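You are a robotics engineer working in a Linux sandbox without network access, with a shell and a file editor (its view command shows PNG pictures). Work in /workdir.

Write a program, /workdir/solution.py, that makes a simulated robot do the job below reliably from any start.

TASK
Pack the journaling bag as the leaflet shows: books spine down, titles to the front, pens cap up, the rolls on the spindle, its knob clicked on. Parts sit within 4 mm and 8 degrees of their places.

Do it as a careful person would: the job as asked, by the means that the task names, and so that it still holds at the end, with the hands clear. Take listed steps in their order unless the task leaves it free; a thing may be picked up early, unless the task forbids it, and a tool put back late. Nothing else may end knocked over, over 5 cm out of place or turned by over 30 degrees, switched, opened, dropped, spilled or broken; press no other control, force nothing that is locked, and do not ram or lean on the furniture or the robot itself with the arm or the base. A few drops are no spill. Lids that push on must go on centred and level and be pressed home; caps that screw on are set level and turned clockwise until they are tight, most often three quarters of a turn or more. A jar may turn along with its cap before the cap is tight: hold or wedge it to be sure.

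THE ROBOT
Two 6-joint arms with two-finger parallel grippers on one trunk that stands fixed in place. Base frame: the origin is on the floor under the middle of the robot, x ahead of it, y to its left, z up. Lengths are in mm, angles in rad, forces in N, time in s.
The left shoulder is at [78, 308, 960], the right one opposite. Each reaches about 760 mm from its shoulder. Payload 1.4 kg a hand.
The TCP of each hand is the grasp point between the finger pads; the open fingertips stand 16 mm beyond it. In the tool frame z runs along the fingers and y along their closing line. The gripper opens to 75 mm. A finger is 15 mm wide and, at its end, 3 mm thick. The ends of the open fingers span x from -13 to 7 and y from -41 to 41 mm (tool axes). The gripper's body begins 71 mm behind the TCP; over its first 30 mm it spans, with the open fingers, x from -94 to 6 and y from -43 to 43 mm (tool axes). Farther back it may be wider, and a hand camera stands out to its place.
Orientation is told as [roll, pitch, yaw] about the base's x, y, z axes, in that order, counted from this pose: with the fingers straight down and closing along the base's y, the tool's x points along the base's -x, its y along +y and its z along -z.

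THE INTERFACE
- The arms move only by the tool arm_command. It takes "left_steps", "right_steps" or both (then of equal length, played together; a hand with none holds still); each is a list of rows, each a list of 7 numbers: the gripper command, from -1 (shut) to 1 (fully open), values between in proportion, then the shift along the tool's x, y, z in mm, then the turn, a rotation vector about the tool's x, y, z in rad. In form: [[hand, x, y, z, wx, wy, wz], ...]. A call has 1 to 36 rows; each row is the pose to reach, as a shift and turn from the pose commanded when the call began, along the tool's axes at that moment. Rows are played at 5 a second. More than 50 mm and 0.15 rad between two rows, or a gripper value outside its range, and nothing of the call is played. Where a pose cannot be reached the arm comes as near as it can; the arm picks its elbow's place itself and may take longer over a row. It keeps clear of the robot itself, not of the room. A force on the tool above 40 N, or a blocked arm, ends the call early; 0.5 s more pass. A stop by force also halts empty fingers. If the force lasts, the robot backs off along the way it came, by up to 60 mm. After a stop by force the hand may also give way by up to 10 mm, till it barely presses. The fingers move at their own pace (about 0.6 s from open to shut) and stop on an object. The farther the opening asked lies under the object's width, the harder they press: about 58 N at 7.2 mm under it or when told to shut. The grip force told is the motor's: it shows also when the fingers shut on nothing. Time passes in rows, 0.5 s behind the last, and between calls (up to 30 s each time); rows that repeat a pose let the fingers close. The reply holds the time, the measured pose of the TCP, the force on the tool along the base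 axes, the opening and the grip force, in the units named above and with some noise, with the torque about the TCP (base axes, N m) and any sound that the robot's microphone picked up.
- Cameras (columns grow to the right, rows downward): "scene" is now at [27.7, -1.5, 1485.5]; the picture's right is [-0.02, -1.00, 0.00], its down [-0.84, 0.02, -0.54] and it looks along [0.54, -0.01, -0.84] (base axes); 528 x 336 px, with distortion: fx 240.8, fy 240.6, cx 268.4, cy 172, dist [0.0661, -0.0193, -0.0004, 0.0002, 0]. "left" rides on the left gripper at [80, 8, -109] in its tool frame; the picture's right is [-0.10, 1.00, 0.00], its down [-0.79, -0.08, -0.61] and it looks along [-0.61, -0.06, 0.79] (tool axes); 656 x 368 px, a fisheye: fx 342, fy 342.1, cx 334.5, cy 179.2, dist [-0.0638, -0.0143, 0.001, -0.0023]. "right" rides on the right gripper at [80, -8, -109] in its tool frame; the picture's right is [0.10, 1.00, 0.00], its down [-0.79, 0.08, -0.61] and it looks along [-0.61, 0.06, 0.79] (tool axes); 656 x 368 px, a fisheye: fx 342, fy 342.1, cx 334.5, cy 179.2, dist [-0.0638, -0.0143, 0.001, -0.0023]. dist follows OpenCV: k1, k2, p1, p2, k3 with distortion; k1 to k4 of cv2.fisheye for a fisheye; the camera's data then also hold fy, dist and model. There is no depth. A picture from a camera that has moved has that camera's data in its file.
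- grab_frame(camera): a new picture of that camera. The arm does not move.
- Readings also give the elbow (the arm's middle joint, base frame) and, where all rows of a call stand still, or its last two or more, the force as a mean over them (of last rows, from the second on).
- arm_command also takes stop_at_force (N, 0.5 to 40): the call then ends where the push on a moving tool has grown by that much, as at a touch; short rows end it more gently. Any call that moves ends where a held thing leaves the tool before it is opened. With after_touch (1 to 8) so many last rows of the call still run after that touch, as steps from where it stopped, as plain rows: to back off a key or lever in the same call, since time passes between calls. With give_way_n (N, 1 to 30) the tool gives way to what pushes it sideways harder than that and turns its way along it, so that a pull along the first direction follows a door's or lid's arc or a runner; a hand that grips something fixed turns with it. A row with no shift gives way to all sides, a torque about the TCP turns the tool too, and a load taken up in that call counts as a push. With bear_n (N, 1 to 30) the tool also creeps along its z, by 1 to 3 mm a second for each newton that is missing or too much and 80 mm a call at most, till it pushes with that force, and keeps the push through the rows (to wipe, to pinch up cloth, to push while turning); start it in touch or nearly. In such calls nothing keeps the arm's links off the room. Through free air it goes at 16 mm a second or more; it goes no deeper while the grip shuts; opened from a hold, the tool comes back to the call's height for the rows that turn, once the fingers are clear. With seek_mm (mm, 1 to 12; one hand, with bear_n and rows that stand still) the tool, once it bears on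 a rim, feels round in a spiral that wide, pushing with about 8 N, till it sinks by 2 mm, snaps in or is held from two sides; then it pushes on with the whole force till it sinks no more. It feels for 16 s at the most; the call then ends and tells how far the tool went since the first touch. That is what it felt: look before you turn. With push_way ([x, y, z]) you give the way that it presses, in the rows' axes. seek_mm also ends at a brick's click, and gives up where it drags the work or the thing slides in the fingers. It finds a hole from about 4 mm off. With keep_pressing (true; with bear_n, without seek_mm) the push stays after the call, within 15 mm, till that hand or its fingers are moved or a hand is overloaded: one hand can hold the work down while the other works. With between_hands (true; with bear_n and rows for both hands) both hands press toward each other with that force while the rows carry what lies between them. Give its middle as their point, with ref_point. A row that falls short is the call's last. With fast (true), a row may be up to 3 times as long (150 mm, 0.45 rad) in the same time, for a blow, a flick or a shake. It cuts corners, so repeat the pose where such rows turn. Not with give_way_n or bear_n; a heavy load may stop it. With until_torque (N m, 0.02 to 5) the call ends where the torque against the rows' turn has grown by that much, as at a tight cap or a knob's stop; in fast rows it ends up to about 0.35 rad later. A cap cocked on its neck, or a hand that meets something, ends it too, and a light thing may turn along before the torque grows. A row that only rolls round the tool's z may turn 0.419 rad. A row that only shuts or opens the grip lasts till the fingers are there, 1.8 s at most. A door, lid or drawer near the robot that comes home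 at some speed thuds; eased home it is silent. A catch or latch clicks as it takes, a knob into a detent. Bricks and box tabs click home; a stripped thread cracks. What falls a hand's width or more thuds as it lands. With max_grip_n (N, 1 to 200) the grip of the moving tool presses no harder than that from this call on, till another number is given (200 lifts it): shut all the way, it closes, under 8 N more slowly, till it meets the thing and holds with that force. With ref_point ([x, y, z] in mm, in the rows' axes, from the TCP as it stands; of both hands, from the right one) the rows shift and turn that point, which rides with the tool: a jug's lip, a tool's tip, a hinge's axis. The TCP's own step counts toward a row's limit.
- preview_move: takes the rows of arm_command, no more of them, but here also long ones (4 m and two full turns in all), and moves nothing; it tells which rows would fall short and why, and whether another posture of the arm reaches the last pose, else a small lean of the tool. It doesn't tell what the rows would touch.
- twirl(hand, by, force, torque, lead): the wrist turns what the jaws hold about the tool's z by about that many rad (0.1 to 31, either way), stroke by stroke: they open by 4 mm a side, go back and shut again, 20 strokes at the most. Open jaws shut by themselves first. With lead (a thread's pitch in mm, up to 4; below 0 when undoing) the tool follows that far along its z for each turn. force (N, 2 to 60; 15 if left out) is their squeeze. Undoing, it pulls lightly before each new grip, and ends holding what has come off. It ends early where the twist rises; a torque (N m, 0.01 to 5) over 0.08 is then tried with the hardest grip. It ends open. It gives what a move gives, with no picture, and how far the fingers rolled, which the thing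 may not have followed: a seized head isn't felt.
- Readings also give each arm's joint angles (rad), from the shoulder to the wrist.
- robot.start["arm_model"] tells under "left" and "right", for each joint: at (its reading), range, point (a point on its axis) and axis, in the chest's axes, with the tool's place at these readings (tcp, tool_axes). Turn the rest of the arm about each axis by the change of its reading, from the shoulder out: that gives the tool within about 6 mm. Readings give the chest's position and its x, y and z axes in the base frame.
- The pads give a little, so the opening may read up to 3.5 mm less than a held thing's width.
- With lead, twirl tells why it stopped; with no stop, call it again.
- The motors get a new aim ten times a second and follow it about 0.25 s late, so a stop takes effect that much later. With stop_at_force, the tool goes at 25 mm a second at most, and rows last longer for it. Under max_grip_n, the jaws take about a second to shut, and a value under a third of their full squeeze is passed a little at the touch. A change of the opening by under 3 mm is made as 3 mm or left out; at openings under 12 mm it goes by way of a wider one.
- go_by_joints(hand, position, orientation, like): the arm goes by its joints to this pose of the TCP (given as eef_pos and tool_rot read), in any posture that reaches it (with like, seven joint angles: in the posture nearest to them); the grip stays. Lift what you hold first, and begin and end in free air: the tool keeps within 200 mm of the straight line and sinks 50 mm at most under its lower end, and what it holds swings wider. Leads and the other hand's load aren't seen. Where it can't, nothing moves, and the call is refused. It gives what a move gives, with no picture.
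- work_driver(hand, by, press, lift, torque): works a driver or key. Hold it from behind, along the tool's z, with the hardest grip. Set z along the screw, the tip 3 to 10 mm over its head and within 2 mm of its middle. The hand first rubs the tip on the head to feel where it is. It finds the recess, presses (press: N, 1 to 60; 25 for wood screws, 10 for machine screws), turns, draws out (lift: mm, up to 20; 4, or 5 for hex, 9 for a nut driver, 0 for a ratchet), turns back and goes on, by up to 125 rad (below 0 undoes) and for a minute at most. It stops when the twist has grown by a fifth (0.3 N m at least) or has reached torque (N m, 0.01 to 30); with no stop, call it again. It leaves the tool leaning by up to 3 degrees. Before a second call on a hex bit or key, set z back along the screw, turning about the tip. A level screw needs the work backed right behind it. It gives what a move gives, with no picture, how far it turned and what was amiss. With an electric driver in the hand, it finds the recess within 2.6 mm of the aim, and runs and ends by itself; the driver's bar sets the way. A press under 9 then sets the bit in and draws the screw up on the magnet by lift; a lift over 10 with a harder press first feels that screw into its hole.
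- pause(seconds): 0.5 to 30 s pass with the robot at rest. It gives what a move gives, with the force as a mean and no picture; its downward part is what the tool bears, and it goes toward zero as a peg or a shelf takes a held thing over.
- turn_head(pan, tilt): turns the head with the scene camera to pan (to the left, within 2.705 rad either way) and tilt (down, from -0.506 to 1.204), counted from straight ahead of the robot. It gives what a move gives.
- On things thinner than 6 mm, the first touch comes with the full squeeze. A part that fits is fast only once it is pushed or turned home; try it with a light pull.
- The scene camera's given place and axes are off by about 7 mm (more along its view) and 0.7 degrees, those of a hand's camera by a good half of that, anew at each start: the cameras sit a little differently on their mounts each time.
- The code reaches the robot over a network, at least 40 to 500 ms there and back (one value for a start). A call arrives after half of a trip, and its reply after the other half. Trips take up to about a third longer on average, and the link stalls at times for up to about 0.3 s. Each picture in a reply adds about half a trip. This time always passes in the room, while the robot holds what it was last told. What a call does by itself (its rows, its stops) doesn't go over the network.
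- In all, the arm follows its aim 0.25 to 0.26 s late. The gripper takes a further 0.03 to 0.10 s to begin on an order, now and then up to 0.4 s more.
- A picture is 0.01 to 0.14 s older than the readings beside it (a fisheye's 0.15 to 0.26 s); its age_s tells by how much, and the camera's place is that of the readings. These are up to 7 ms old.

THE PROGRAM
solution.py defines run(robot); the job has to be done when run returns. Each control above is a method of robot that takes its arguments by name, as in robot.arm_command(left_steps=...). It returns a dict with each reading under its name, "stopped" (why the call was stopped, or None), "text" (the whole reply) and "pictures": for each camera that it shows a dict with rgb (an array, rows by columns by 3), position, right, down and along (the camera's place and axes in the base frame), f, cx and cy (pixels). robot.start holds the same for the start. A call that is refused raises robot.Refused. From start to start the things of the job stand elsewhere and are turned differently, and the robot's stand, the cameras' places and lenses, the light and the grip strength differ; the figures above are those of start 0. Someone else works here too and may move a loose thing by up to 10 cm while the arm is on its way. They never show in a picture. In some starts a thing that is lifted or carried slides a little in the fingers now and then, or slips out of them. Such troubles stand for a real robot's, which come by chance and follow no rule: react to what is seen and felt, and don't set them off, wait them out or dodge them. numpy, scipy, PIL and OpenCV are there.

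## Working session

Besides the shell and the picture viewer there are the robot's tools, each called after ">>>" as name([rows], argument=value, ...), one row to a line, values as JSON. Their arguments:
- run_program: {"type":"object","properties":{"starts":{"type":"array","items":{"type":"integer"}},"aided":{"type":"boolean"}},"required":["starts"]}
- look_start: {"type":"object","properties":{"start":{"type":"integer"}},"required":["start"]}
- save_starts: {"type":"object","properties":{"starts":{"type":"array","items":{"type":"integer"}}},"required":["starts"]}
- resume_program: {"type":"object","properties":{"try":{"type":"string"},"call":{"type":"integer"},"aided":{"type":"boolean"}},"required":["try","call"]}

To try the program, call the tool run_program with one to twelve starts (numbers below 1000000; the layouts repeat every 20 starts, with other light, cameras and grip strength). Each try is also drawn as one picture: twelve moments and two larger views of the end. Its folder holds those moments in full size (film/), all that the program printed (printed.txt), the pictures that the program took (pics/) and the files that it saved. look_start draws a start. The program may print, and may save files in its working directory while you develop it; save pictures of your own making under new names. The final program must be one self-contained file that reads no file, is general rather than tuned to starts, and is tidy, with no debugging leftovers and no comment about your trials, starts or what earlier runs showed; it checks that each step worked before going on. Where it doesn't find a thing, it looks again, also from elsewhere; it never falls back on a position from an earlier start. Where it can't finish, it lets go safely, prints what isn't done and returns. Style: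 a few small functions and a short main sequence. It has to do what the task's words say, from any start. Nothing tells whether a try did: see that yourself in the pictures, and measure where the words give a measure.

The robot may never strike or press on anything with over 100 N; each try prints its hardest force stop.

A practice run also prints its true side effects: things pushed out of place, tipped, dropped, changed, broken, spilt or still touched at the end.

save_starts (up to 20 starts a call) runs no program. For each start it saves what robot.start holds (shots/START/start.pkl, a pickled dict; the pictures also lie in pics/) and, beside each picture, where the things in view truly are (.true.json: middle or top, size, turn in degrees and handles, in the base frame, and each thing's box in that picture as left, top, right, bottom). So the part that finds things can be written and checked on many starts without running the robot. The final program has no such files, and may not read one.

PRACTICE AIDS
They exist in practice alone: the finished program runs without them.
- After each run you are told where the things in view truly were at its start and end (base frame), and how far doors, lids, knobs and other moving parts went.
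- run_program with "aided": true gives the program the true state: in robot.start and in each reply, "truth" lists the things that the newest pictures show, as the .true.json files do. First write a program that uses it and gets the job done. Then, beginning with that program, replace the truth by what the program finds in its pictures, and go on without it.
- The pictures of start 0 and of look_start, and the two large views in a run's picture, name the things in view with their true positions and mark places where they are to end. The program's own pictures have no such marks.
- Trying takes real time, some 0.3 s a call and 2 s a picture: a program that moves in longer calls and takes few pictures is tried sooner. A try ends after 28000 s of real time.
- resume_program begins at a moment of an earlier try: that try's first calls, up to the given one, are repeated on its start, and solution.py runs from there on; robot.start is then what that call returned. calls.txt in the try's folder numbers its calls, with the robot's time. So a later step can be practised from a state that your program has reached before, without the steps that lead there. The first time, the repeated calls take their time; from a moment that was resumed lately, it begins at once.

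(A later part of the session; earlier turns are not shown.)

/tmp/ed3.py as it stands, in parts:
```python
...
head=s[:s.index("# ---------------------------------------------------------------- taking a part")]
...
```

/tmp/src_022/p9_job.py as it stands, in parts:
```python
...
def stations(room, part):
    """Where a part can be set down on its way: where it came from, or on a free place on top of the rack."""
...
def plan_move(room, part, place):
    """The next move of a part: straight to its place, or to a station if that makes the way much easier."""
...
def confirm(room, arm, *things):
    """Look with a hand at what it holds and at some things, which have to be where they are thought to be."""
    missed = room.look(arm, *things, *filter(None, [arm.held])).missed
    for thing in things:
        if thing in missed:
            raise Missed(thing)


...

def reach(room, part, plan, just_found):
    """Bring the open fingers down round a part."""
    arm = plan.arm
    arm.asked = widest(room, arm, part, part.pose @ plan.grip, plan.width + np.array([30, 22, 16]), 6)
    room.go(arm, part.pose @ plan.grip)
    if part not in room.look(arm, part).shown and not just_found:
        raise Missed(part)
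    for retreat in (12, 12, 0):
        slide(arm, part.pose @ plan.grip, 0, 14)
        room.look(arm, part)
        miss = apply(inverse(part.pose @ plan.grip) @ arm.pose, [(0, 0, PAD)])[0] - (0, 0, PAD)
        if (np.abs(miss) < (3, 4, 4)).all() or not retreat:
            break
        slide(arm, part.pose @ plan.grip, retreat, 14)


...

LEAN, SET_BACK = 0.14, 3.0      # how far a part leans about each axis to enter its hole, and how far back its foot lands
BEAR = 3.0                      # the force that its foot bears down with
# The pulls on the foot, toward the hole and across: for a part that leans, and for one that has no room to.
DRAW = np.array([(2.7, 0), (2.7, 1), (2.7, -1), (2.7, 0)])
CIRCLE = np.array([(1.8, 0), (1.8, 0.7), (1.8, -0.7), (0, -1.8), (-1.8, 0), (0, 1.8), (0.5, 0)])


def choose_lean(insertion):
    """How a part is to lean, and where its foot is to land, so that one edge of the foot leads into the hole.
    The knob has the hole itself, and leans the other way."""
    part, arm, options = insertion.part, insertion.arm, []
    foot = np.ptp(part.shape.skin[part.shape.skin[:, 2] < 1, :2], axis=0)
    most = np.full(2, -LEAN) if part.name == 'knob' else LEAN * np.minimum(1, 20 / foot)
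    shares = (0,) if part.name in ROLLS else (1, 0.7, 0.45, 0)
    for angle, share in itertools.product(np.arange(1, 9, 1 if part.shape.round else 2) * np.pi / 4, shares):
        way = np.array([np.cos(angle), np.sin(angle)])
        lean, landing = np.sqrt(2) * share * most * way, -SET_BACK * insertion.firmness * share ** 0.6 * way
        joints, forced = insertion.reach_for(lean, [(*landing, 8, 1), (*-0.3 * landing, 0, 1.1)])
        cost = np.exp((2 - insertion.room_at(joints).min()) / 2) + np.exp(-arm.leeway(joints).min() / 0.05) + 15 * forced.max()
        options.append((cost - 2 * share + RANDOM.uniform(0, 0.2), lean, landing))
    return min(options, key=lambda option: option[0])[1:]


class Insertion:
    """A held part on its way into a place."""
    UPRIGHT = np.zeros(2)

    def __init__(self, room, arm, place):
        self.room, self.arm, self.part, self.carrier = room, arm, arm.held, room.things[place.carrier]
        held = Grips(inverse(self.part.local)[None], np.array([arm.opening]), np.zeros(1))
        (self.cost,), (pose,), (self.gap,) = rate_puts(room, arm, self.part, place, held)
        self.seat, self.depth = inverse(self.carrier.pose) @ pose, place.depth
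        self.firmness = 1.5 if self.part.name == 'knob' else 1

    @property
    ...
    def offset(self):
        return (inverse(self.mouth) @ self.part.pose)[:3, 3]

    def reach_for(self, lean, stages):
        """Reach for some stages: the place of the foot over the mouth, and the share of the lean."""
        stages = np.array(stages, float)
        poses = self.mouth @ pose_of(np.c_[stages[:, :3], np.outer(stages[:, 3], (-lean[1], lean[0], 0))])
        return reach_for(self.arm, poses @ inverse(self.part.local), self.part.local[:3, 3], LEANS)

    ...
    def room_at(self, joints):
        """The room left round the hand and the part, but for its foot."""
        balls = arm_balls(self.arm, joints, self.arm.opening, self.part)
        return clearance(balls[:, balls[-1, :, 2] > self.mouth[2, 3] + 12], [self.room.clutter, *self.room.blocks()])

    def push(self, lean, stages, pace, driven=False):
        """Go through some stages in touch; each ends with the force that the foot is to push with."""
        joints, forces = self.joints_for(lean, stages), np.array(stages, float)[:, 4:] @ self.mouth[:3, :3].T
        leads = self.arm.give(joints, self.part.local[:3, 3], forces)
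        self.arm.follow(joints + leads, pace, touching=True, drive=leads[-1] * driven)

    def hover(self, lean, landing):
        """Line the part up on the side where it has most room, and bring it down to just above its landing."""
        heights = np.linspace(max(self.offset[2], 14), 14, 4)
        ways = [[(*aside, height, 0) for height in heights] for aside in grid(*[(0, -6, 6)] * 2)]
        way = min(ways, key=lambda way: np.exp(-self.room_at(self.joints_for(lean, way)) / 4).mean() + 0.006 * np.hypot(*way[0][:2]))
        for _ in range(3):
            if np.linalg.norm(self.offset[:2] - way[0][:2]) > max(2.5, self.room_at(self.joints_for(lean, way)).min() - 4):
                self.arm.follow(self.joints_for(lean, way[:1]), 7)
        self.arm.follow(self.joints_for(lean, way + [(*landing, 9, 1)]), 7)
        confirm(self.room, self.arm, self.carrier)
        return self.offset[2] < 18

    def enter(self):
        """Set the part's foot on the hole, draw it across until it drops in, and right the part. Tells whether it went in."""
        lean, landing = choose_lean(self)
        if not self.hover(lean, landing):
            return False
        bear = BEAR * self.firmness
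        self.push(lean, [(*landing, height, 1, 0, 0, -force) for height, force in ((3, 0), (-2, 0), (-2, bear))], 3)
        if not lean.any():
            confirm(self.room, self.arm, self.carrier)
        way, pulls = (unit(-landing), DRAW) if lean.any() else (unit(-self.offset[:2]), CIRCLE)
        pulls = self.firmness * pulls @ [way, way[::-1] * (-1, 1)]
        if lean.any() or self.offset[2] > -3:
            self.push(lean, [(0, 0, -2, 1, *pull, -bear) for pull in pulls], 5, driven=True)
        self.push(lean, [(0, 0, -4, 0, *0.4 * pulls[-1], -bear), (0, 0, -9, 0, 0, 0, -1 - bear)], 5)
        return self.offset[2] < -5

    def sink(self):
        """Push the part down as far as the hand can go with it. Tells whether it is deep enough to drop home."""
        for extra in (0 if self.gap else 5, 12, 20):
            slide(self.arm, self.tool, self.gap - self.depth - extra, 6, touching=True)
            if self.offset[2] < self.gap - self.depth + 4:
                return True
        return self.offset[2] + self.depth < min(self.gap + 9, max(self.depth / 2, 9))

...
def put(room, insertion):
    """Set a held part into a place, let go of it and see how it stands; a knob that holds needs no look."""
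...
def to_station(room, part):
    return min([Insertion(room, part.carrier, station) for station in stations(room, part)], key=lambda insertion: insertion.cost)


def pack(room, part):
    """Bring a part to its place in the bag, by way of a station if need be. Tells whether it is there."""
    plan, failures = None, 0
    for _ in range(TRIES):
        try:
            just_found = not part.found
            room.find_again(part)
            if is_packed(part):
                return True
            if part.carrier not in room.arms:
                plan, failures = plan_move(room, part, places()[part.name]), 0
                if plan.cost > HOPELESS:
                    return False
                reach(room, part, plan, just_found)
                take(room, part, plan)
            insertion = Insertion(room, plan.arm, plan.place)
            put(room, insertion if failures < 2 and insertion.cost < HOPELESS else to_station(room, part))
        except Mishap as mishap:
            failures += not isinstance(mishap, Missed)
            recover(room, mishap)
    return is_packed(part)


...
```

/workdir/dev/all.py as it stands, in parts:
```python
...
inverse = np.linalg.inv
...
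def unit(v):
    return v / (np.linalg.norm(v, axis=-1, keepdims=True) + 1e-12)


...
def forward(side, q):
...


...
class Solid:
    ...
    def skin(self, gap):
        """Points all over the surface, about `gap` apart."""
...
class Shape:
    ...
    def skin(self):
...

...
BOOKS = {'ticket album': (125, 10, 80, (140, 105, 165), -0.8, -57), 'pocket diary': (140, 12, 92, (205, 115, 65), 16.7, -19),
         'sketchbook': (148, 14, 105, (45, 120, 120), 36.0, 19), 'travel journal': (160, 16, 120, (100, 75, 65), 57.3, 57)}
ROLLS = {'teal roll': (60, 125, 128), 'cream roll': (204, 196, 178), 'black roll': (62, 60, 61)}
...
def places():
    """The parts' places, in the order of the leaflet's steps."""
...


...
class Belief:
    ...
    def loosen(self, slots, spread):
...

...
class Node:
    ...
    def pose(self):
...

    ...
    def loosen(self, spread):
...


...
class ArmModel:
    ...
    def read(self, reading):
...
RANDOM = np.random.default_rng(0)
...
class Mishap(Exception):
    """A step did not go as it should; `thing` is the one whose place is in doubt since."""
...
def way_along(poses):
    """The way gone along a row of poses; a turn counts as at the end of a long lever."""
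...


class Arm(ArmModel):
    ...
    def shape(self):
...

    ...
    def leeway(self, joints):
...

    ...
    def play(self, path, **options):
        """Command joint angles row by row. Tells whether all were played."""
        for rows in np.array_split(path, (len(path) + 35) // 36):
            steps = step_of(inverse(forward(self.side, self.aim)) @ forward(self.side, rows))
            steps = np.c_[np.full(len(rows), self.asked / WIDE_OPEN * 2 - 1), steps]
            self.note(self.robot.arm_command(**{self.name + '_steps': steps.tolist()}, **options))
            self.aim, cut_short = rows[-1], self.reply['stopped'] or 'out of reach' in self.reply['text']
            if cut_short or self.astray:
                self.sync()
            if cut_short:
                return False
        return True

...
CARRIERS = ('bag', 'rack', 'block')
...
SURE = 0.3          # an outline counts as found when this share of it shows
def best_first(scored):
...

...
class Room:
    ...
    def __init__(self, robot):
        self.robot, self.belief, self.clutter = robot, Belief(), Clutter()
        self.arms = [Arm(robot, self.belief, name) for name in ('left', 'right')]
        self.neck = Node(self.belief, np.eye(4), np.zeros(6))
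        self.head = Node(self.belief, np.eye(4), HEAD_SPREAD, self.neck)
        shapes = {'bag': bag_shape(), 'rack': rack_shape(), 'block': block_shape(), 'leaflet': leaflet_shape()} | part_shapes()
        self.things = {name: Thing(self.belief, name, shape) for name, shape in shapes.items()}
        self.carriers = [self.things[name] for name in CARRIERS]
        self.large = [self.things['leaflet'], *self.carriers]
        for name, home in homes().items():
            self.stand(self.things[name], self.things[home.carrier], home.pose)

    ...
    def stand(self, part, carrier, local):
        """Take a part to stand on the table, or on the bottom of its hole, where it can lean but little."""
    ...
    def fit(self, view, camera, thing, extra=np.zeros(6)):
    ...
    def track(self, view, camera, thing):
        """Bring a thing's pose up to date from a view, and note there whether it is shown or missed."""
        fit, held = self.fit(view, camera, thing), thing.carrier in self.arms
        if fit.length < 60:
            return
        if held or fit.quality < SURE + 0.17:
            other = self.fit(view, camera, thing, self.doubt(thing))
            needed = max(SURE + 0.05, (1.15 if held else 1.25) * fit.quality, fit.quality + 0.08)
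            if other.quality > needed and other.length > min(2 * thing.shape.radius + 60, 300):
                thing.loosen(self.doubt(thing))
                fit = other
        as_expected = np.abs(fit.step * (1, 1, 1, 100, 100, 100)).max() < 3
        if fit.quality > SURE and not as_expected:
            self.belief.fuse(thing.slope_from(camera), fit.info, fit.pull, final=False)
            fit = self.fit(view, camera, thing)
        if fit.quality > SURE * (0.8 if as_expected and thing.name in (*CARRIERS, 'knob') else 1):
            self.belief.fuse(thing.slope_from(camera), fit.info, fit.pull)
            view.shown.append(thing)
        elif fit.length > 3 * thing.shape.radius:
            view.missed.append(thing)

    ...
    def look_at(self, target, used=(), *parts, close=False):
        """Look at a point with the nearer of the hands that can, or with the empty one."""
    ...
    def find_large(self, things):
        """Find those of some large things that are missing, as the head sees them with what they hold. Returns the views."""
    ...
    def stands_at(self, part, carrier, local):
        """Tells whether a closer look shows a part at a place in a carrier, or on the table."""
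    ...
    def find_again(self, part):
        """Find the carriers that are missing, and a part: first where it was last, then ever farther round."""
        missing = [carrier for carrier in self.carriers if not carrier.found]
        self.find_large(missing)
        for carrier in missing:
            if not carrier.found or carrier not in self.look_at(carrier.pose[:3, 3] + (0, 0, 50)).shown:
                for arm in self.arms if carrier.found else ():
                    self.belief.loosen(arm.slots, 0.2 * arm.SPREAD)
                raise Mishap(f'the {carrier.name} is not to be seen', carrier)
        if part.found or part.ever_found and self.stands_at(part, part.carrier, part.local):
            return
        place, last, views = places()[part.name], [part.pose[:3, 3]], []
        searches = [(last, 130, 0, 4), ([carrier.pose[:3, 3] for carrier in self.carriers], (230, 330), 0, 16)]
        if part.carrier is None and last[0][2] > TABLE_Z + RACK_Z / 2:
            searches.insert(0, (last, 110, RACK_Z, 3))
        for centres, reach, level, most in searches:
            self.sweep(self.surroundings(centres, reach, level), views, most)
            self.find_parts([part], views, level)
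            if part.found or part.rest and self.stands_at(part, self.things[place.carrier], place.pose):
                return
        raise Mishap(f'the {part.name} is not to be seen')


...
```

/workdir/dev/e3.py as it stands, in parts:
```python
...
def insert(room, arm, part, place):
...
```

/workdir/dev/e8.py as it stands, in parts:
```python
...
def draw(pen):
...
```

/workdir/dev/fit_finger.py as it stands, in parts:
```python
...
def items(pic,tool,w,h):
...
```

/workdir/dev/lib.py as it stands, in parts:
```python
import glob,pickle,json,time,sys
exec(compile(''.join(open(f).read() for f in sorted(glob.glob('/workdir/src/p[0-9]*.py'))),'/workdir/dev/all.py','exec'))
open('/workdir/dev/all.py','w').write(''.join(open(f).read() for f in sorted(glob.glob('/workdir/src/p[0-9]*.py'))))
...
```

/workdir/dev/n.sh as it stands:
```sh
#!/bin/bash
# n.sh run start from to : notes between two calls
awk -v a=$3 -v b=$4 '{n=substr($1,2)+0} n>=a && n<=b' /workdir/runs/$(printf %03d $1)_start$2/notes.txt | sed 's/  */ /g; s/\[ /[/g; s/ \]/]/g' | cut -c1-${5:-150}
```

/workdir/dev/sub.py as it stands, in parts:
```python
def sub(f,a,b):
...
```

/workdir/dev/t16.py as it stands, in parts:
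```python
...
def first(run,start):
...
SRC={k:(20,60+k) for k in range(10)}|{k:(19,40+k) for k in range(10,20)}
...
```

```bash
cd /workdir; dev/n.sh 19 56 186 262 150 | grep -v -E "push|hover" | head -70; dev/n.sh 16 40 88 104 150;  dev/n.sh 14 23 60 72 150
```

```text
[187] look l bag:0.43/1065/1.1 block:0.54/720/0.5 black :0.69/631/1.3 leafle:0.49/520/0.2 correc:0.63/69/0.1 peg st:0.64/177/0.4 ink pa:0.61/145/0.2
[187] PACKED black roll [0.6 -0.9 -0.] [0.4 0.]
[187] ===== knob
[187] PLAN knob left 1.0 w17 [1. -1.8 24.5] [-0.1 0.2 -1.] bag [85. 32.]
[189] look l knob:0.42/237/0.7
[191] look l knob:0.46/275/3.3
[194] look l knob:0.42>0.46/247/2.6
[194] taken 16.5 [1.2 0.1 4.1 -0. 1.4 -0.1]
[194] insertion cost 0.9 gap 5
[195] TEXT stopped in row 4 (left hand): the held thing left the tool; the commanded pose is now the measured one
[195] STOPPED stopped in row 4 (left hand): the held thing left the tool; the commanded pose is now the measured one
[195] MISHAP the knob has slipped out
[197] slide 80 [-0.2 -0.3 80.7] [0. -0.1 -1.6]
[199] look l rack:0.52/890/0.8 knob:0.31/165/2.1
[199] PLAN knob left 1.0 w17 [1. -1.8 24.5] [-0.1 0.2 -1.] bag [85. 32.]
[201] look l knob:0.40/232/1.2
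[203] look l knob:0.49/288/2.8
[206] look l knob:0.44/282/2.5
[206] taken 16.5 [1.1 0.1 3.9 -0. 1.1 -0.]
[206] insertion cost 0.8 gap 5
[208] look l bag:0.44/1016/1.0 block:0.50/660/0.4 knob:0.40/312/2.7 leafle:0.41>0.44/466/1.0 correc:0.49/139/0.2 ink pa:0.57/140/0.2
[209] move [-3. 0. 9. 1. 0.] [-1.4 0.] [-8. -8.] xyz [1.2 -1.3 7.] deg [-0.3 10.9 0.5] F [1.2 -2.7 -0.2]
[210] look l bag:0.49/1162/0.5 block:0.52/619/0.4 knob:0.38/319/3.4 leafle:0.43>0.47/405/1.2 ink pa:0.53/152/0.2
[211] move [-3. 0. -2. 1. 5.] [-1.4 0.] [-8. -8.] xyz [5.3 0.4 -1.2] deg [-0. 11.4 -0.4] F [-0.5 1.2 2.2]
[212] move [2.4 0. -5. 0. 6.] [-1.4 0.] [-8. -8.] xyz [2.1 0.4 -0.8] deg [-0.1 0. -0.9] F [-4.3 3.9 0.5]
[213] move [0. 0. -9. 0. 5.] [-1.4 0.] [-8. -8.] xyz [1.7 0.8 -0.2] deg [0.4 0.3 -0.3] F [1.3 -1.6 3.8]
[213] ENTER knob False
[214] slide 12 [-0.2 -1.6 13.8] [0.7 -0.7 0.4]
[215] move [-3. 0. 9. 1. 0.] [-1. 1.] [-8. -8.] xyz [1.2 -2.2 8.7] deg [7.7 7.9 0.2] F [1.9 -2.4 0.6]
[216] look l bag:0.52/1091/1.2 block:0.52/517/0.3 knob:0.38/286/2.6 leafle:0.41/457/4.7 ink pa:0.55/147/0.2
[217] move [-3. 0. -2. 1. 5.] [-1. 1.] [-8. -8.] xyz [3.5 -3.3 -1.4] deg [8. 8.3 0.] F [1. -0.2 3.3]
[218] move [3.3 0. -5. 0. 6.] [-1. 1.] [-8. -8.] xyz [0.2 -0.3 -7.5] deg [-1. 0.1 -0.4] F [-0.4 -0.5 0.6]
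[219] move [0. 0. -9. 0. 5.] [-1. 1.] [-8. -8.] xyz [-0.1 -0.3 -7.5] deg [-0.4 0. -0.2] F [2. -2.8 2.7]
[219] ENTER knob True
[220] slide -35 [-0.5 0.2 -9.3] [0.6 -0.8 8.3]
[221] slide -47 [-0.8 0.1 -10.3] [-0.4 2. 10.4]
[222] TEXT heard: snap
[222] slide -59 [-1.8 -0.1 -12.3] [-1. 1.2 16.4]
[223] slide -14 [-1.6 -0.1 -9.3] [-1.6 2.4 -1.5]
[223] CLICK True xyz [1.4 -0. -9.2] deg [0.8 0.5 -0.3] F [-1.6 2.4 -1.5]
[226] look l bag:0.47/963/0.8 block:0.49/651/0.2 knob:0.36/362/5.9 leafle:0.44/488/1.3 correc:0.49/149/0.2 peg st:0.65/174/0.1 ink pa:0.55/137/0.1
[226] PACKED knob [-0.1 -0.3 0.1] [2.7 2.]
[226] ===== eraser
[226] PLAN eraser right 1.4 w22 [0. -2.1 53.7] [0. 0.3 -1.] bag [-99.8 -53.8]
[229] look r bag:0.54/1444/2.9 rack:0.47/72/0.1 block:0.53/1193/1.7 eraser:0.65/222/0.5 leafle:0.51/434/0.1 ink pa:0.51/240/0.3
[231] look r bag:0.32>0.35/922/1.4 block:0.49/1153/0.7 eraser:0.68/261/0.2 leafle:0.50/309/0.5 ink pa:0.53/217/0.6
[234] look r bag:0.52/1384/0.6 block:0.50/1091/0.4 eraser:0.39>0.43/299/1.8 leafle:0.56/378/0.4 ink pa:0.56/232/0.3
[234] taken 20.6 [2.8 -0.2 3.3 0.2 0.8 -0.1]
[234] insertion cost 0.6 gap 0
[236] look r bag:0.55/2243/1.6 rack:0.54/1514/0.4 block:0.43>0.47/94/1.0 eraser:0.36>0.39/279/5.3
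[237] move [-3. 0. 9. 1. 0.] [1. 1.] [8. 8.] xyz [-1.6 -3.9 8.9] deg [-7.8 7.4 0.2] F [1.4 1.1 0.2]
[238] look r bag:0.60/2479/2.9 rack:0.57/1329/0.2 eraser:0.40>0.44/236/1.3
[239] move [-3. 0. -2. 1. 5.] [1. 1.] [8. 8.] xyz [-1.3 -2. -1.4] deg [-7.8 7.8 0.1] F [-1. -0.8 2.]
[240] move [3.7 0. -5. 0. 6.] [1. 1.] [8. 8.] xyz [2. 1.8 -8.8] deg [-0.5 0.2 0.1] F [-0.6 -1. -0.4]
[241] move [0. 0. -9. 0. 5.] [1. 1.] [8. 8.] xyz [1.2 0. -13.4] deg [-0.3 -0.4 0.] F [-1. -3.7 -0.6]
[241] ENTER eraser True
[242] slide -27 [0.7 0.6 -23.1] [0.4 -0.6 2.]
[242] SINK eraser True xyz [-0.7 0.8 -23.1] deg [0.1 0.1 0.1] F [0.4 -0.6 2.]
[245] look r bag:0.55/2603/0.8 rack:0.55/1312/0.4 eraser:0.63/154/0.6
[245] PACKED eraser [-0.4 -0.2 -0.] [1.2 -0.4]
[245] ===== correction roller
[245] PLAN correction roller left 2.8 w22 [0. 4. 69.9] [-0. -0.5 -0.9] bag [-40. -53.8]
[248] look l bag:0.38/649/0.6 block:0.23>0.28/80/2.8 correc:0.53/281/0.8 peg st:0.42>0.45/144/1.5
[250] look l bag:0.39/706/2.3 correc:0.42/410/0.6
[251] TEXT stopped in row 3 (left hand): the held thing left the tool; the commanded pose is now the measured one
[251] STOPPED stopped in row 3 (left hand): the held thing left the tool; the commanded pose is now the measured one
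[251] MISHAP the grip on the correction roller has failed
[253] slide 80 [-1.3 1.5 76.6] [-3.3 1.4 -0.4]
[255] look l bag:0.55/1558/0.6 block:0.51/265/0.2 correc:0.50/266/1.9 leafle:0.35/60/1.1 peg st:0.65/184/0.2 ink pa:0.49/83/0.3
[255] PLAN correction roller left 2.0 w29 [0. 4. 64.9] [-0. -0.5 -0.9] bag [-40. -53.8]
[88] slide -45 [0.3 0.3 -38.2] [3.2 1.5 6.1]
[88] SINK ticket album True xyz [-0.8 0.1 -38.2] deg [-0. 0.4 0.1] F [3.2 1.5 6.1]
[91] look r bag:0.67/2537/1.4 rack:0.49>0.53/99/0.7 ticket:0.57/676/5.4 black :0.41>0.46/62/3.4 correc:0.51/240/0.2
[91] PLAN ticket album right 0.9 w10 [2.1 -0. 73.7] [-0.3 0. -1.] bag [-45. -0.8]
[93] look r bag:0.66/2495/0.9 rack:0.47/106/0.3 ticket:0.50>0.54/586/1.4 black :0.47/82/3.0 correc:0.52/238/0.1
[95] look r bag:0.66/3186/0.6 rack:0.37/61/2.1 ticket:0.42>0.53/1017/6.0 correc:0.52/232/0.2
[97] TEXT stopped in row 5 (right hand): the held thing left the tool; the commanded pose is now the measured one
[97] STOPPED stopped in row 5 (right hand): the held thing left the tool; the commanded pose is now the measured one
[97] MISHAP the right arm was stopped
[99] slide 60 [-0.6 -0.4 56.2] [4.4 1.4 1.1]
[101] look r bag:0.56/1253/1.4 rack:0.42/630/1.4 teal r:0.20>0.23/86/5.0 cream :0.53/97/0.2 black :0.47/120/0.8 correc:0.28>0.39/90/1.4
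[103] look r bag:0.59/3417/2.1 rack:0.48/303/0.2 block:0.51/183/0.5 teal r:0.24>0.34/107/7.8 correc:0.46/189/1.0
[62] look l bag:0.60/3052/2.2 ticket:0.39/754/1.9
[62] left xyz [-1.8 0.9 4.6] deg [-0.5 -2. 0.2] F 
[62] ==== pocket diary left 2.6 w12 [0. 0. 91.] [-0. -0. -1.]
[64] look l bag:0.58/353/1.6 rack:0.51/792/0.8 pocket:0.29/807/1.1
[66] look l rack:0.48/879/0.6 pocket:0.35/839/0.5
[68] STOPPED stopped in row 6 (left hand): the held thing left the tool; the commanded pose is now the measured one
[68] put cost [1.1] gap 0 opening 0.0
[70] look l bag:0.57/2169/1.5 pocket:0.10/407/1.1
[70] above xyz [-1.6 1.6 108.8] deg [3. -2.3 0.3] F [-3. 3.2 -1.6]
[70] twist [0. -1. -1.] joints [0.72, 0.65, 1.0, 1.43, 1.58, -0.88]
[71] hover xyz [1.5 5. 50.9] deg [1. -0.3 -0.5] F [0.5 0.1 0.7] sag [1.9 -3.1 -0.2 0.6 -1.7 2.2]
[72] look l bag:0.60/2632/1.9 pocket:0.09/404/0.3
[72] seen xyz [3.5 4.6 51.6] deg [1. -0.6 -0.8] F [0.5 0.1 0.7]
```

```bash
cd /workdir; cat > /tmp/ed2.py <<'EOF'
import sys; sys.path.insert(0,'/workdir/dev')
from sub import sub
sub('p6','''        """Command joint angles row by row. Tells whether all were played."""
        for rows in np.array_split(path, (len(path) + 35) // 36):
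''','''        """Command joint angles row by row, with more rows where a step is too long. Tells whether all were played."""
        path = np.vstack([self.aim, path])
        while len(long := np.flatnonzero(np.diff(way_along(forward(self.side, path))) > 48)):
            path = np.insert(path, long + 1, (path[long] + path[long + 1]) / 2, axis=0)
        for rows in np.array_split(path[1:], (len(path) + 34) // 36):
''')
sub('p8','''        self.large = [self.things['leaflet'], *self.carriers]
''','''        self.large = [self.things['leaflet'], *self.carriers]
        self.just_found = []
''')
sub('p8','''        if fit.quality > SURE * (0.8 if as_expected and thing.name in (*CARRIERS, 'knob') else 1):
''','''        leniency = 0.5 if thing in self.just_found else 0.8 if thing.name in (*CARRIERS, 'knob') else 1
        if fit.quality > SURE * (leniency if as_expected else 1):
''')
sub('p8','''        missing = [carrier for carrier in self.carriers if not carrier.found]
        self.find_large(missing)
        for carrier in missing:
            if not carrier.found or carrier not in self.look_at(carrier.pose[:3, 3] + (0, 0, 50)).shown:
                for arm in self.arms if carrier.found else ():
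                    self.belief.loosen(arm.slots, 0.2 * arm.SPREAD)
                raise Mishap(f'the {carrier.name} is not to be seen', carrier)
        if part.found or part.ever_found and self.stands_at(part, part.carrier, part.local):
            return
''','''        self.just_found = []
        missing = [thing for thing in (*self.carriers, part) if not thing.found]
        for thing in missing:
            (self.find_part if thing is part else self.find_carrier)(thing)
        self.just_found = missing

    def find_carrier(self, carrier):
        """Find a carrier with the head. If a hand doesn't see it there too, the arms are not known as well as was thought."""
        self.find_large([carrier])
        if not carrier.found or carrier not in self.look_at(carrier.pose[:3, 3] + (0, 0, 50)).shown:
            for arm in self.arms if carrier.found else ():
                self.belief.loosen(arm.slots, 0.2 * arm.SPREAD)
            raise Mishap(f'the {carrier.name} is not to be seen', carrier)

    def find_part(self, part):
        """Look for a part: first where it was last, then ever farther round."""
        if part.ever_found and self.stands_at(part, part.carrier, part.local):
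            return
''')
sub('p8','''        """Find the carriers that are missing, and a part: first where it was last, then ever farther round."""
''','''        """Find those of the carriers and a part that are missing."""
''')
sub('p9','''def reach(room, part, plan, just_found):''','''def reach(room, part, plan):''')
sub('p9','''.shown and not just_found:''','''.shown and part not in room.just_found:''')
sub('p9','''            just_found = not part.found
''','')
sub('p9','''reach(room, part, plan, just_found)
''','''reach(room, part, plan)
''')
s=open('/workdir/src/p9_job.py').read()
a=s.index('LEAN, SET_BACK = '); b=s.index('class Insertion:')
s=s[:a]+'''LEAN, SET_BACK = 0.14, 3.0          # how far a part leans about each axis to enter its hole, and how far back its foot lands
BOOK_LEAN, BOOK_SET_BACK = 0.09, 5.0        # the same along a book
BEAR = 3.0                          # the force that a foot bears down with
# The pulls on a foot, toward the hole and across.
DRAW = np.array([(2.7, 0), (2.7, 1), (2.7, -1), (2.7, 0)])
CIRCLE = np.array([(0, -1.8), (-1.8, 0), (0, 1.8), (0.5, 0)])


def choose_entry(insertion):
    """How a part is to lean, where its foot is to land and which way it is drawn then, so that one edge of it leads
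    into the hole. A book dips one end well into its slot. The knob has the hole itself, and leans the other way."""
    part, arm, options = insertion.part, insertion.arm, []
    most = np.full(2, -LEAN) if part.name == 'knob' else LEAN * np.minimum(1, 20 / insertion.foot)
    shares = (0,) if part.name in ROLLS else (1, 0.7, 0.45, 0.2, 0)
    for angle, share in itertools.product(np.arange(1, 9, 1 if part.shape.round else 2) * np.pi / 4, shares):
        way = np.array([np.cos(angle), np.sin(angle)])
        lean, landing = np.sqrt(2) * share * most * way, -SET_BACK * insertion.firmness * share ** 0.6 * way
        if part.name in BOOKS:
            lean[0], landing[0] = BOOK_LEAN * np.sign(way[0]), -BOOK_SET_BACK * np.sign(way[0])
        joints, forced = insertion.reach_for(lean, [(*landing, 8, 1), (*-0.3 * landing, 0, 1.1)])
        cost = np.exp((2 - insertion.room_at(joints).min()) / 2) + np.exp(-arm.leeway(joints).min() / 0.05) + 15 * forced.max()
        options.append((2 * share ** 0.7 - cost + RANDOM.uniform(0, 0.2), lean, landing, way))
    return best_first(options)[0][1:]


'''+s[b:]
a=s.index('    def enter(self):'); b=s.index('    def sink(self):')
s=s[:a]+'''    def draw(self, lean, way, pulls, bear):
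        """Pull at the part's foot, some way and across it."""
        pulls = self.firmness * np.array(pulls) @ [way, way[::-1] * (-1, 1)]
        self.push(lean, [(0, 0, -2, 1, *pull, -bear) for pull in pulls], 5, driven=True)

    def enter(self):
        """Set the part's foot on the hole, draw it across until it drops in, and right the part. Tells whether it went in.
        A book is not pressed down till then, since it would turn in the fingers and jam."""
        lean, landing, way = choose_entry(self)
        if not self.hover(lean, landing):
            return False
        bear = BEAR * self.firmness
        early = 0 if self.part.name in BOOKS else bear
        self.push(lean, [(*landing, height, 1, 0, 0, -force) for height, force in ((3, 0), (-2, 0), (-2, early))], 3)
        if lean.any():
            self.draw(lean, way, DRAW, early)
        else:
            confirm(self.room, self.arm, self.carrier)
            way = unit(-self.offset[:2])
            for pulls in (2 / 3 * DRAW, CIRCLE):
                if self.offset[2] > -4:
                    self.draw(lean, way, pulls, bear)
        self.push(lean, [(0, 0, -4, 0, *0.4 * bear * way * lean.any(), -bear), (0, 0, -9, 0, 0, 0, -1 - bear)], 5)
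        return self.offset[2] < -min(self.depth / 2, 12)

'''+s[b:]
open('/workdir/src/p9_job.py','w').write(s)
sub('p9','''        self.firmness = 1.5 if self.part.name == 'knob' else 1
''','''        self.foot = np.ptp(self.part.shape.skin[self.part.shape.skin[:, 2] < 1, :2], axis=0)
        self.firmness = 1.5 if self.part.name == 'knob' else 1
''')
sub('p9','''        heights = np.linspace(max(self.offset[2], 14), 14, 4)
''','''        heights, above = np.linspace(max(self.offset[2], 14), 14, 4), max(9, 7 + np.abs(lean) @ self.foot / 2)
''')
sub('p9','''way + [(*landing, 9, 1)]), 7)
        confirm(self.room, self.arm, self.carrier)
        return self.offset[2] < 18
''','''way + [(*landing, above, 1)]), 7)
        confirm(self.room, self.arm, self.carrier)
        return self.offset[2] < above + 9
''')
sub('p9','''    return min([Insertion(room, part.carrier, station) for station in stations(room, part)], key=lambda insertion: insertion.cost)
''','''    insertions = [Insertion(room, part.carrier, station) for station in stations(room, part)]
    if not insertions:
        raise Mishap(f'there is no place to set the {part.name} down')
    return min(insertions, key=lambda insertion: insertion.cost)
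''')
EOF
python /tmp/ed2.py; cd dev; export OMP_NUM_THREADS=1 OPENBLAS_NUM_THREADS=1; cat > s74.py <<'EOF'
# offline: entry options for the books in all layouts
from t16 import *
for i in map(int,sys.argv[1:]):
    room=first(*SRC[i]); room.just_found=[]; out=[]
    for name,place in list(places().items())[:4]:
        part=room.things[name]; p=plan_move(room,part,place); arm=p.arm
        part.put(inverse(p.grip),np.zeros(6),arm); arm.held=part; arm.opening=p.width
        ins=Insertion(room,arm,place); lean,landing,way=choose_entry(ins)
        J,f=ins.reach_for(lean,[(*landing,8,1),(*-0.3*landing,0,1.1)])
        out.append(f'{name[:3]} {np.degrees(lean).round()} room {ins.room_at(J).min():.1f} lee {arm.leeway(J).min():.2f} f {f.max():.2f} |')
        arm.held=None; room.stand(part,room.things['bag'],place.pose)
    print(i,*out,flush=True)
EOF
(python s74.py 0 1 2 3 4 5 6 7 8 9 > /tmp/a.txt &); python s74.py 10 11 12 13 14 15 16 17 18 19; sleep 3; cat /tmp/a.txt
```

```text
10 tic [-5. -8.] room 12.3 lee 0.44 f 0.00 | poc [5. 4.] room 6.6 lee 0.12 f 0.00 | ske [ 5. -4.] room 2.7 lee 0.29 f 0.00 | tra [ 5. -4.] room 2.1 lee 0.33 f 0.00 |
11 tic [ 5. -8.] room 12.8 lee 0.30 f 0.00 | poc [-5.  4.] room 6.2 lee 0.08 f 0.00 | ske [-5.  6.] room 6.2 lee 0.03 f 0.00 | tra [-5.  4.] room 3.5 lee 0.17 f 0.00 |
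12 tic [ 5. -8.] room 12.8 lee 0.39 f 0.00 | poc [-5.  8.] room 6.3 lee 0.08 f 0.00 | ske [-5.  6.] room 6.5 lee 0.04 f 0.00 | tra [-5.  4.] room 3.5 lee 0.11 f 0.00 |
13 tic [ 5. -8.] room 12.8 lee 0.30 f 0.00 | poc [-5. -4.] room 3.4 lee 0.32 f 0.00 | ske [-5. -4.] room 2.7 lee 0.31 f 0.00 | tra [-5. -2.] room 4.4 lee 0.13 f 0.00 |
14 tic [-5. -8.] room 12.3 lee 0.48 f 0.00 | poc [-5. -4.] room 3.4 lee 0.39 f 0.00 | ske [-5. -2.] room 4.8 lee 0.35 f 0.00 | tra [-5. -2.] room 4.4 lee 0.31 f 0.00 |
15 tic [-5. -8.] room 12.3 lee 0.36 f 0.00 | poc [ 5. -4.] room 3.5 lee 0.44 f 0.00 | ske [5. 6.] room 5.6 lee 0.09 f 0.04 | tra [5. 4.] room 3.2 lee 0.27 f 0.00 |
16 tic [-5.  8.] room 12.0 lee 0.18 f 0.00 | poc [-5.  8.] room 6.3 lee 0.06 f 0.00 | ske [-5.  4.] room 6.3 lee 0.08 f 0.00 | tra [-5.  4.] room 3.5 lee 0.11 f 0.00 |
17 tic [-5. -8.] room 12.3 lee 0.49 f 0.00 | poc [-5.  6.] room 6.2 lee 0.10 f 0.00 | ske [-5.  4.] room 6.3 lee 0.04 f 0.00 | tra [-5.  2.] room 4.5 lee 0.10 f 0.00 |
18 tic [ 5. -8.] room 12.8 lee 0.38 f 0.00 | poc [-5. -4.] room 3.4 lee 0.49 f 0.00 | ske [-5. -2.] room 4.8 lee 0.29 f 0.00 | tra [-5. -2.] room 4.4 lee 0.15 f 0.00 |
19 tic [-5. -8.] room 12.3 lee 0.47 f 0.00 | poc [-5. -4.] room 3.4 lee 0.29 f 0.00 | ske [-5. -4.] room 2.7 lee 0.12 f 0.00 | tra [-5. -2.] room 4.4 lee 0.13 f 0.00 |
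0 tic [-5. -8.] room 12.3 lee 0.45 f 0.00 | poc [ 5. -4.] room 3.5 lee 0.35 f 0.00 | ske [ 5. -4.] room 2.7 lee 0.28 f 0.00 | tra [-5. -2.] room 4.4 lee 0.23 f 0.00 |
1 tic [ 5. -8.] room 12.8 lee 0.32 f 0.00 | poc [-5. -4.] room 3.4 lee 0.41 f 0.00 | ske [-5. -4.] room 2.7 lee 0.26 f 0.00 | tra [-5. -4.] room 1.9 lee 0.12 f 0.00 |
2 tic [ 5. -8.] room 12.8 lee 0.33 f 0.00 | poc [-5. -4.] room 3.4 lee 0.29 f 0.00 | ske [-5.  2.] room 6.2 lee 0.12 f 0.00 | tra [-5. -2.] room 4.4 lee 0.26 f 0.00 |
3 tic [ 5. -8.] room 12.8 lee 0.31 f 0.00 | poc [-5.  6.] room 6.2 lee 0.06 f 0.00 | ske [-5. -4.] room 2.7 lee 0.22 f 0.00 | tra [-5. -2.] room 4.4 lee 0.20 f 0.00 |
4 tic [-5. -8.] room 12.3 lee 0.54 f 0.00 | poc [-5.  6.] room 6.2 lee 0.12 f 0.00 | ske [-5. -2.] room 4.8 lee 0.28 f 0.00 | tra [-5. -2.] room 4.4 lee 0.34 f 0.00 |
5 tic [-5. -8.] room 12.3 lee 0.56 f 0.00 | poc [-5.  6.] room 6.2 lee 0.08 f 0.00 | ske [-5.  6.] room 6.2 lee 0.11 f 0.00 | tra [-5.  2.] room 4.5 lee 0.13 f 0.00 |
6 tic [ 5. -8.] room 12.8 lee 0.28 f 0.00 | poc [-5.  8.] room 6.3 lee 0.05 f 0.00 | ske [-5.  4.] room 6.3 lee 0.06 f 0.00 | tra [-5.  4.] room 3.5 lee 0.09 f 0.00 |
7 tic [5. 8.] room 12.3 lee 0.17 f 0.00 | poc [5. 6.] room 6.8 lee 0.14 f 0.00 | ske [-5. -2.] room 4.8 lee 0.35 f 0.00 | tra [-5.  4.] room 3.5 lee 0.17 f 0.00 |
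8 tic [ 5. -8.] room 12.8 lee 0.55 f 0.00 | poc [5. 4.] room 6.6 lee 0.12 f 0.00 | ske [ 5. -2.] room 4.8 lee 0.19 f 0.00 | tra [ 5. -4.] room 2.1 lee 0.22 f 0.00 |
9 tic [-5. -8.] room 12.3 lee 0.53 f 0.00 | poc [-5.  6.] room 6.2 lee 0.04 f 0.00 | ske [-5. -2.] room 4.8 lee 0.17 f 0.00 | tra [-5. -2.] room 4.4 lee 0.16 f 0.00 |
```

```bash
cd /workdir; ls; wc -l src/*.py; cat dev/build.sh; cat dev/e10.py
```

```text
dev
pics
runs
shots
solution.py
src
start0
v
   120 src/p1_geometry.py
   132 src/p2_solids.py
   139 src/p3_things.py
   152 src/p4_belief.py
   332 src/p5_vision.py
   156 src/p6_arms.py
   241 src/p7_paths.py
   328 src/p8_room.py
   420 src/p9_job.py
  2020 total
#!/bin/bash
# build.sh [experiment.py] : dev build of solution.py
cd /workdir; cat src/p[0-9]*.py dev/hook.py ${1:+dev/$1} > solution.py; python -c "compile(open('solution.py').read(),'s','exec')"

T_START = time.time()
def overtime(*a):
    if time.time() - T_START > 5100: print('TIME CAP'); raise TimeoutError
wrap(globals(), 'recover', None, overtime)
wrap(Room, 'look_at', None, lambda *a, **k: overtime())
```

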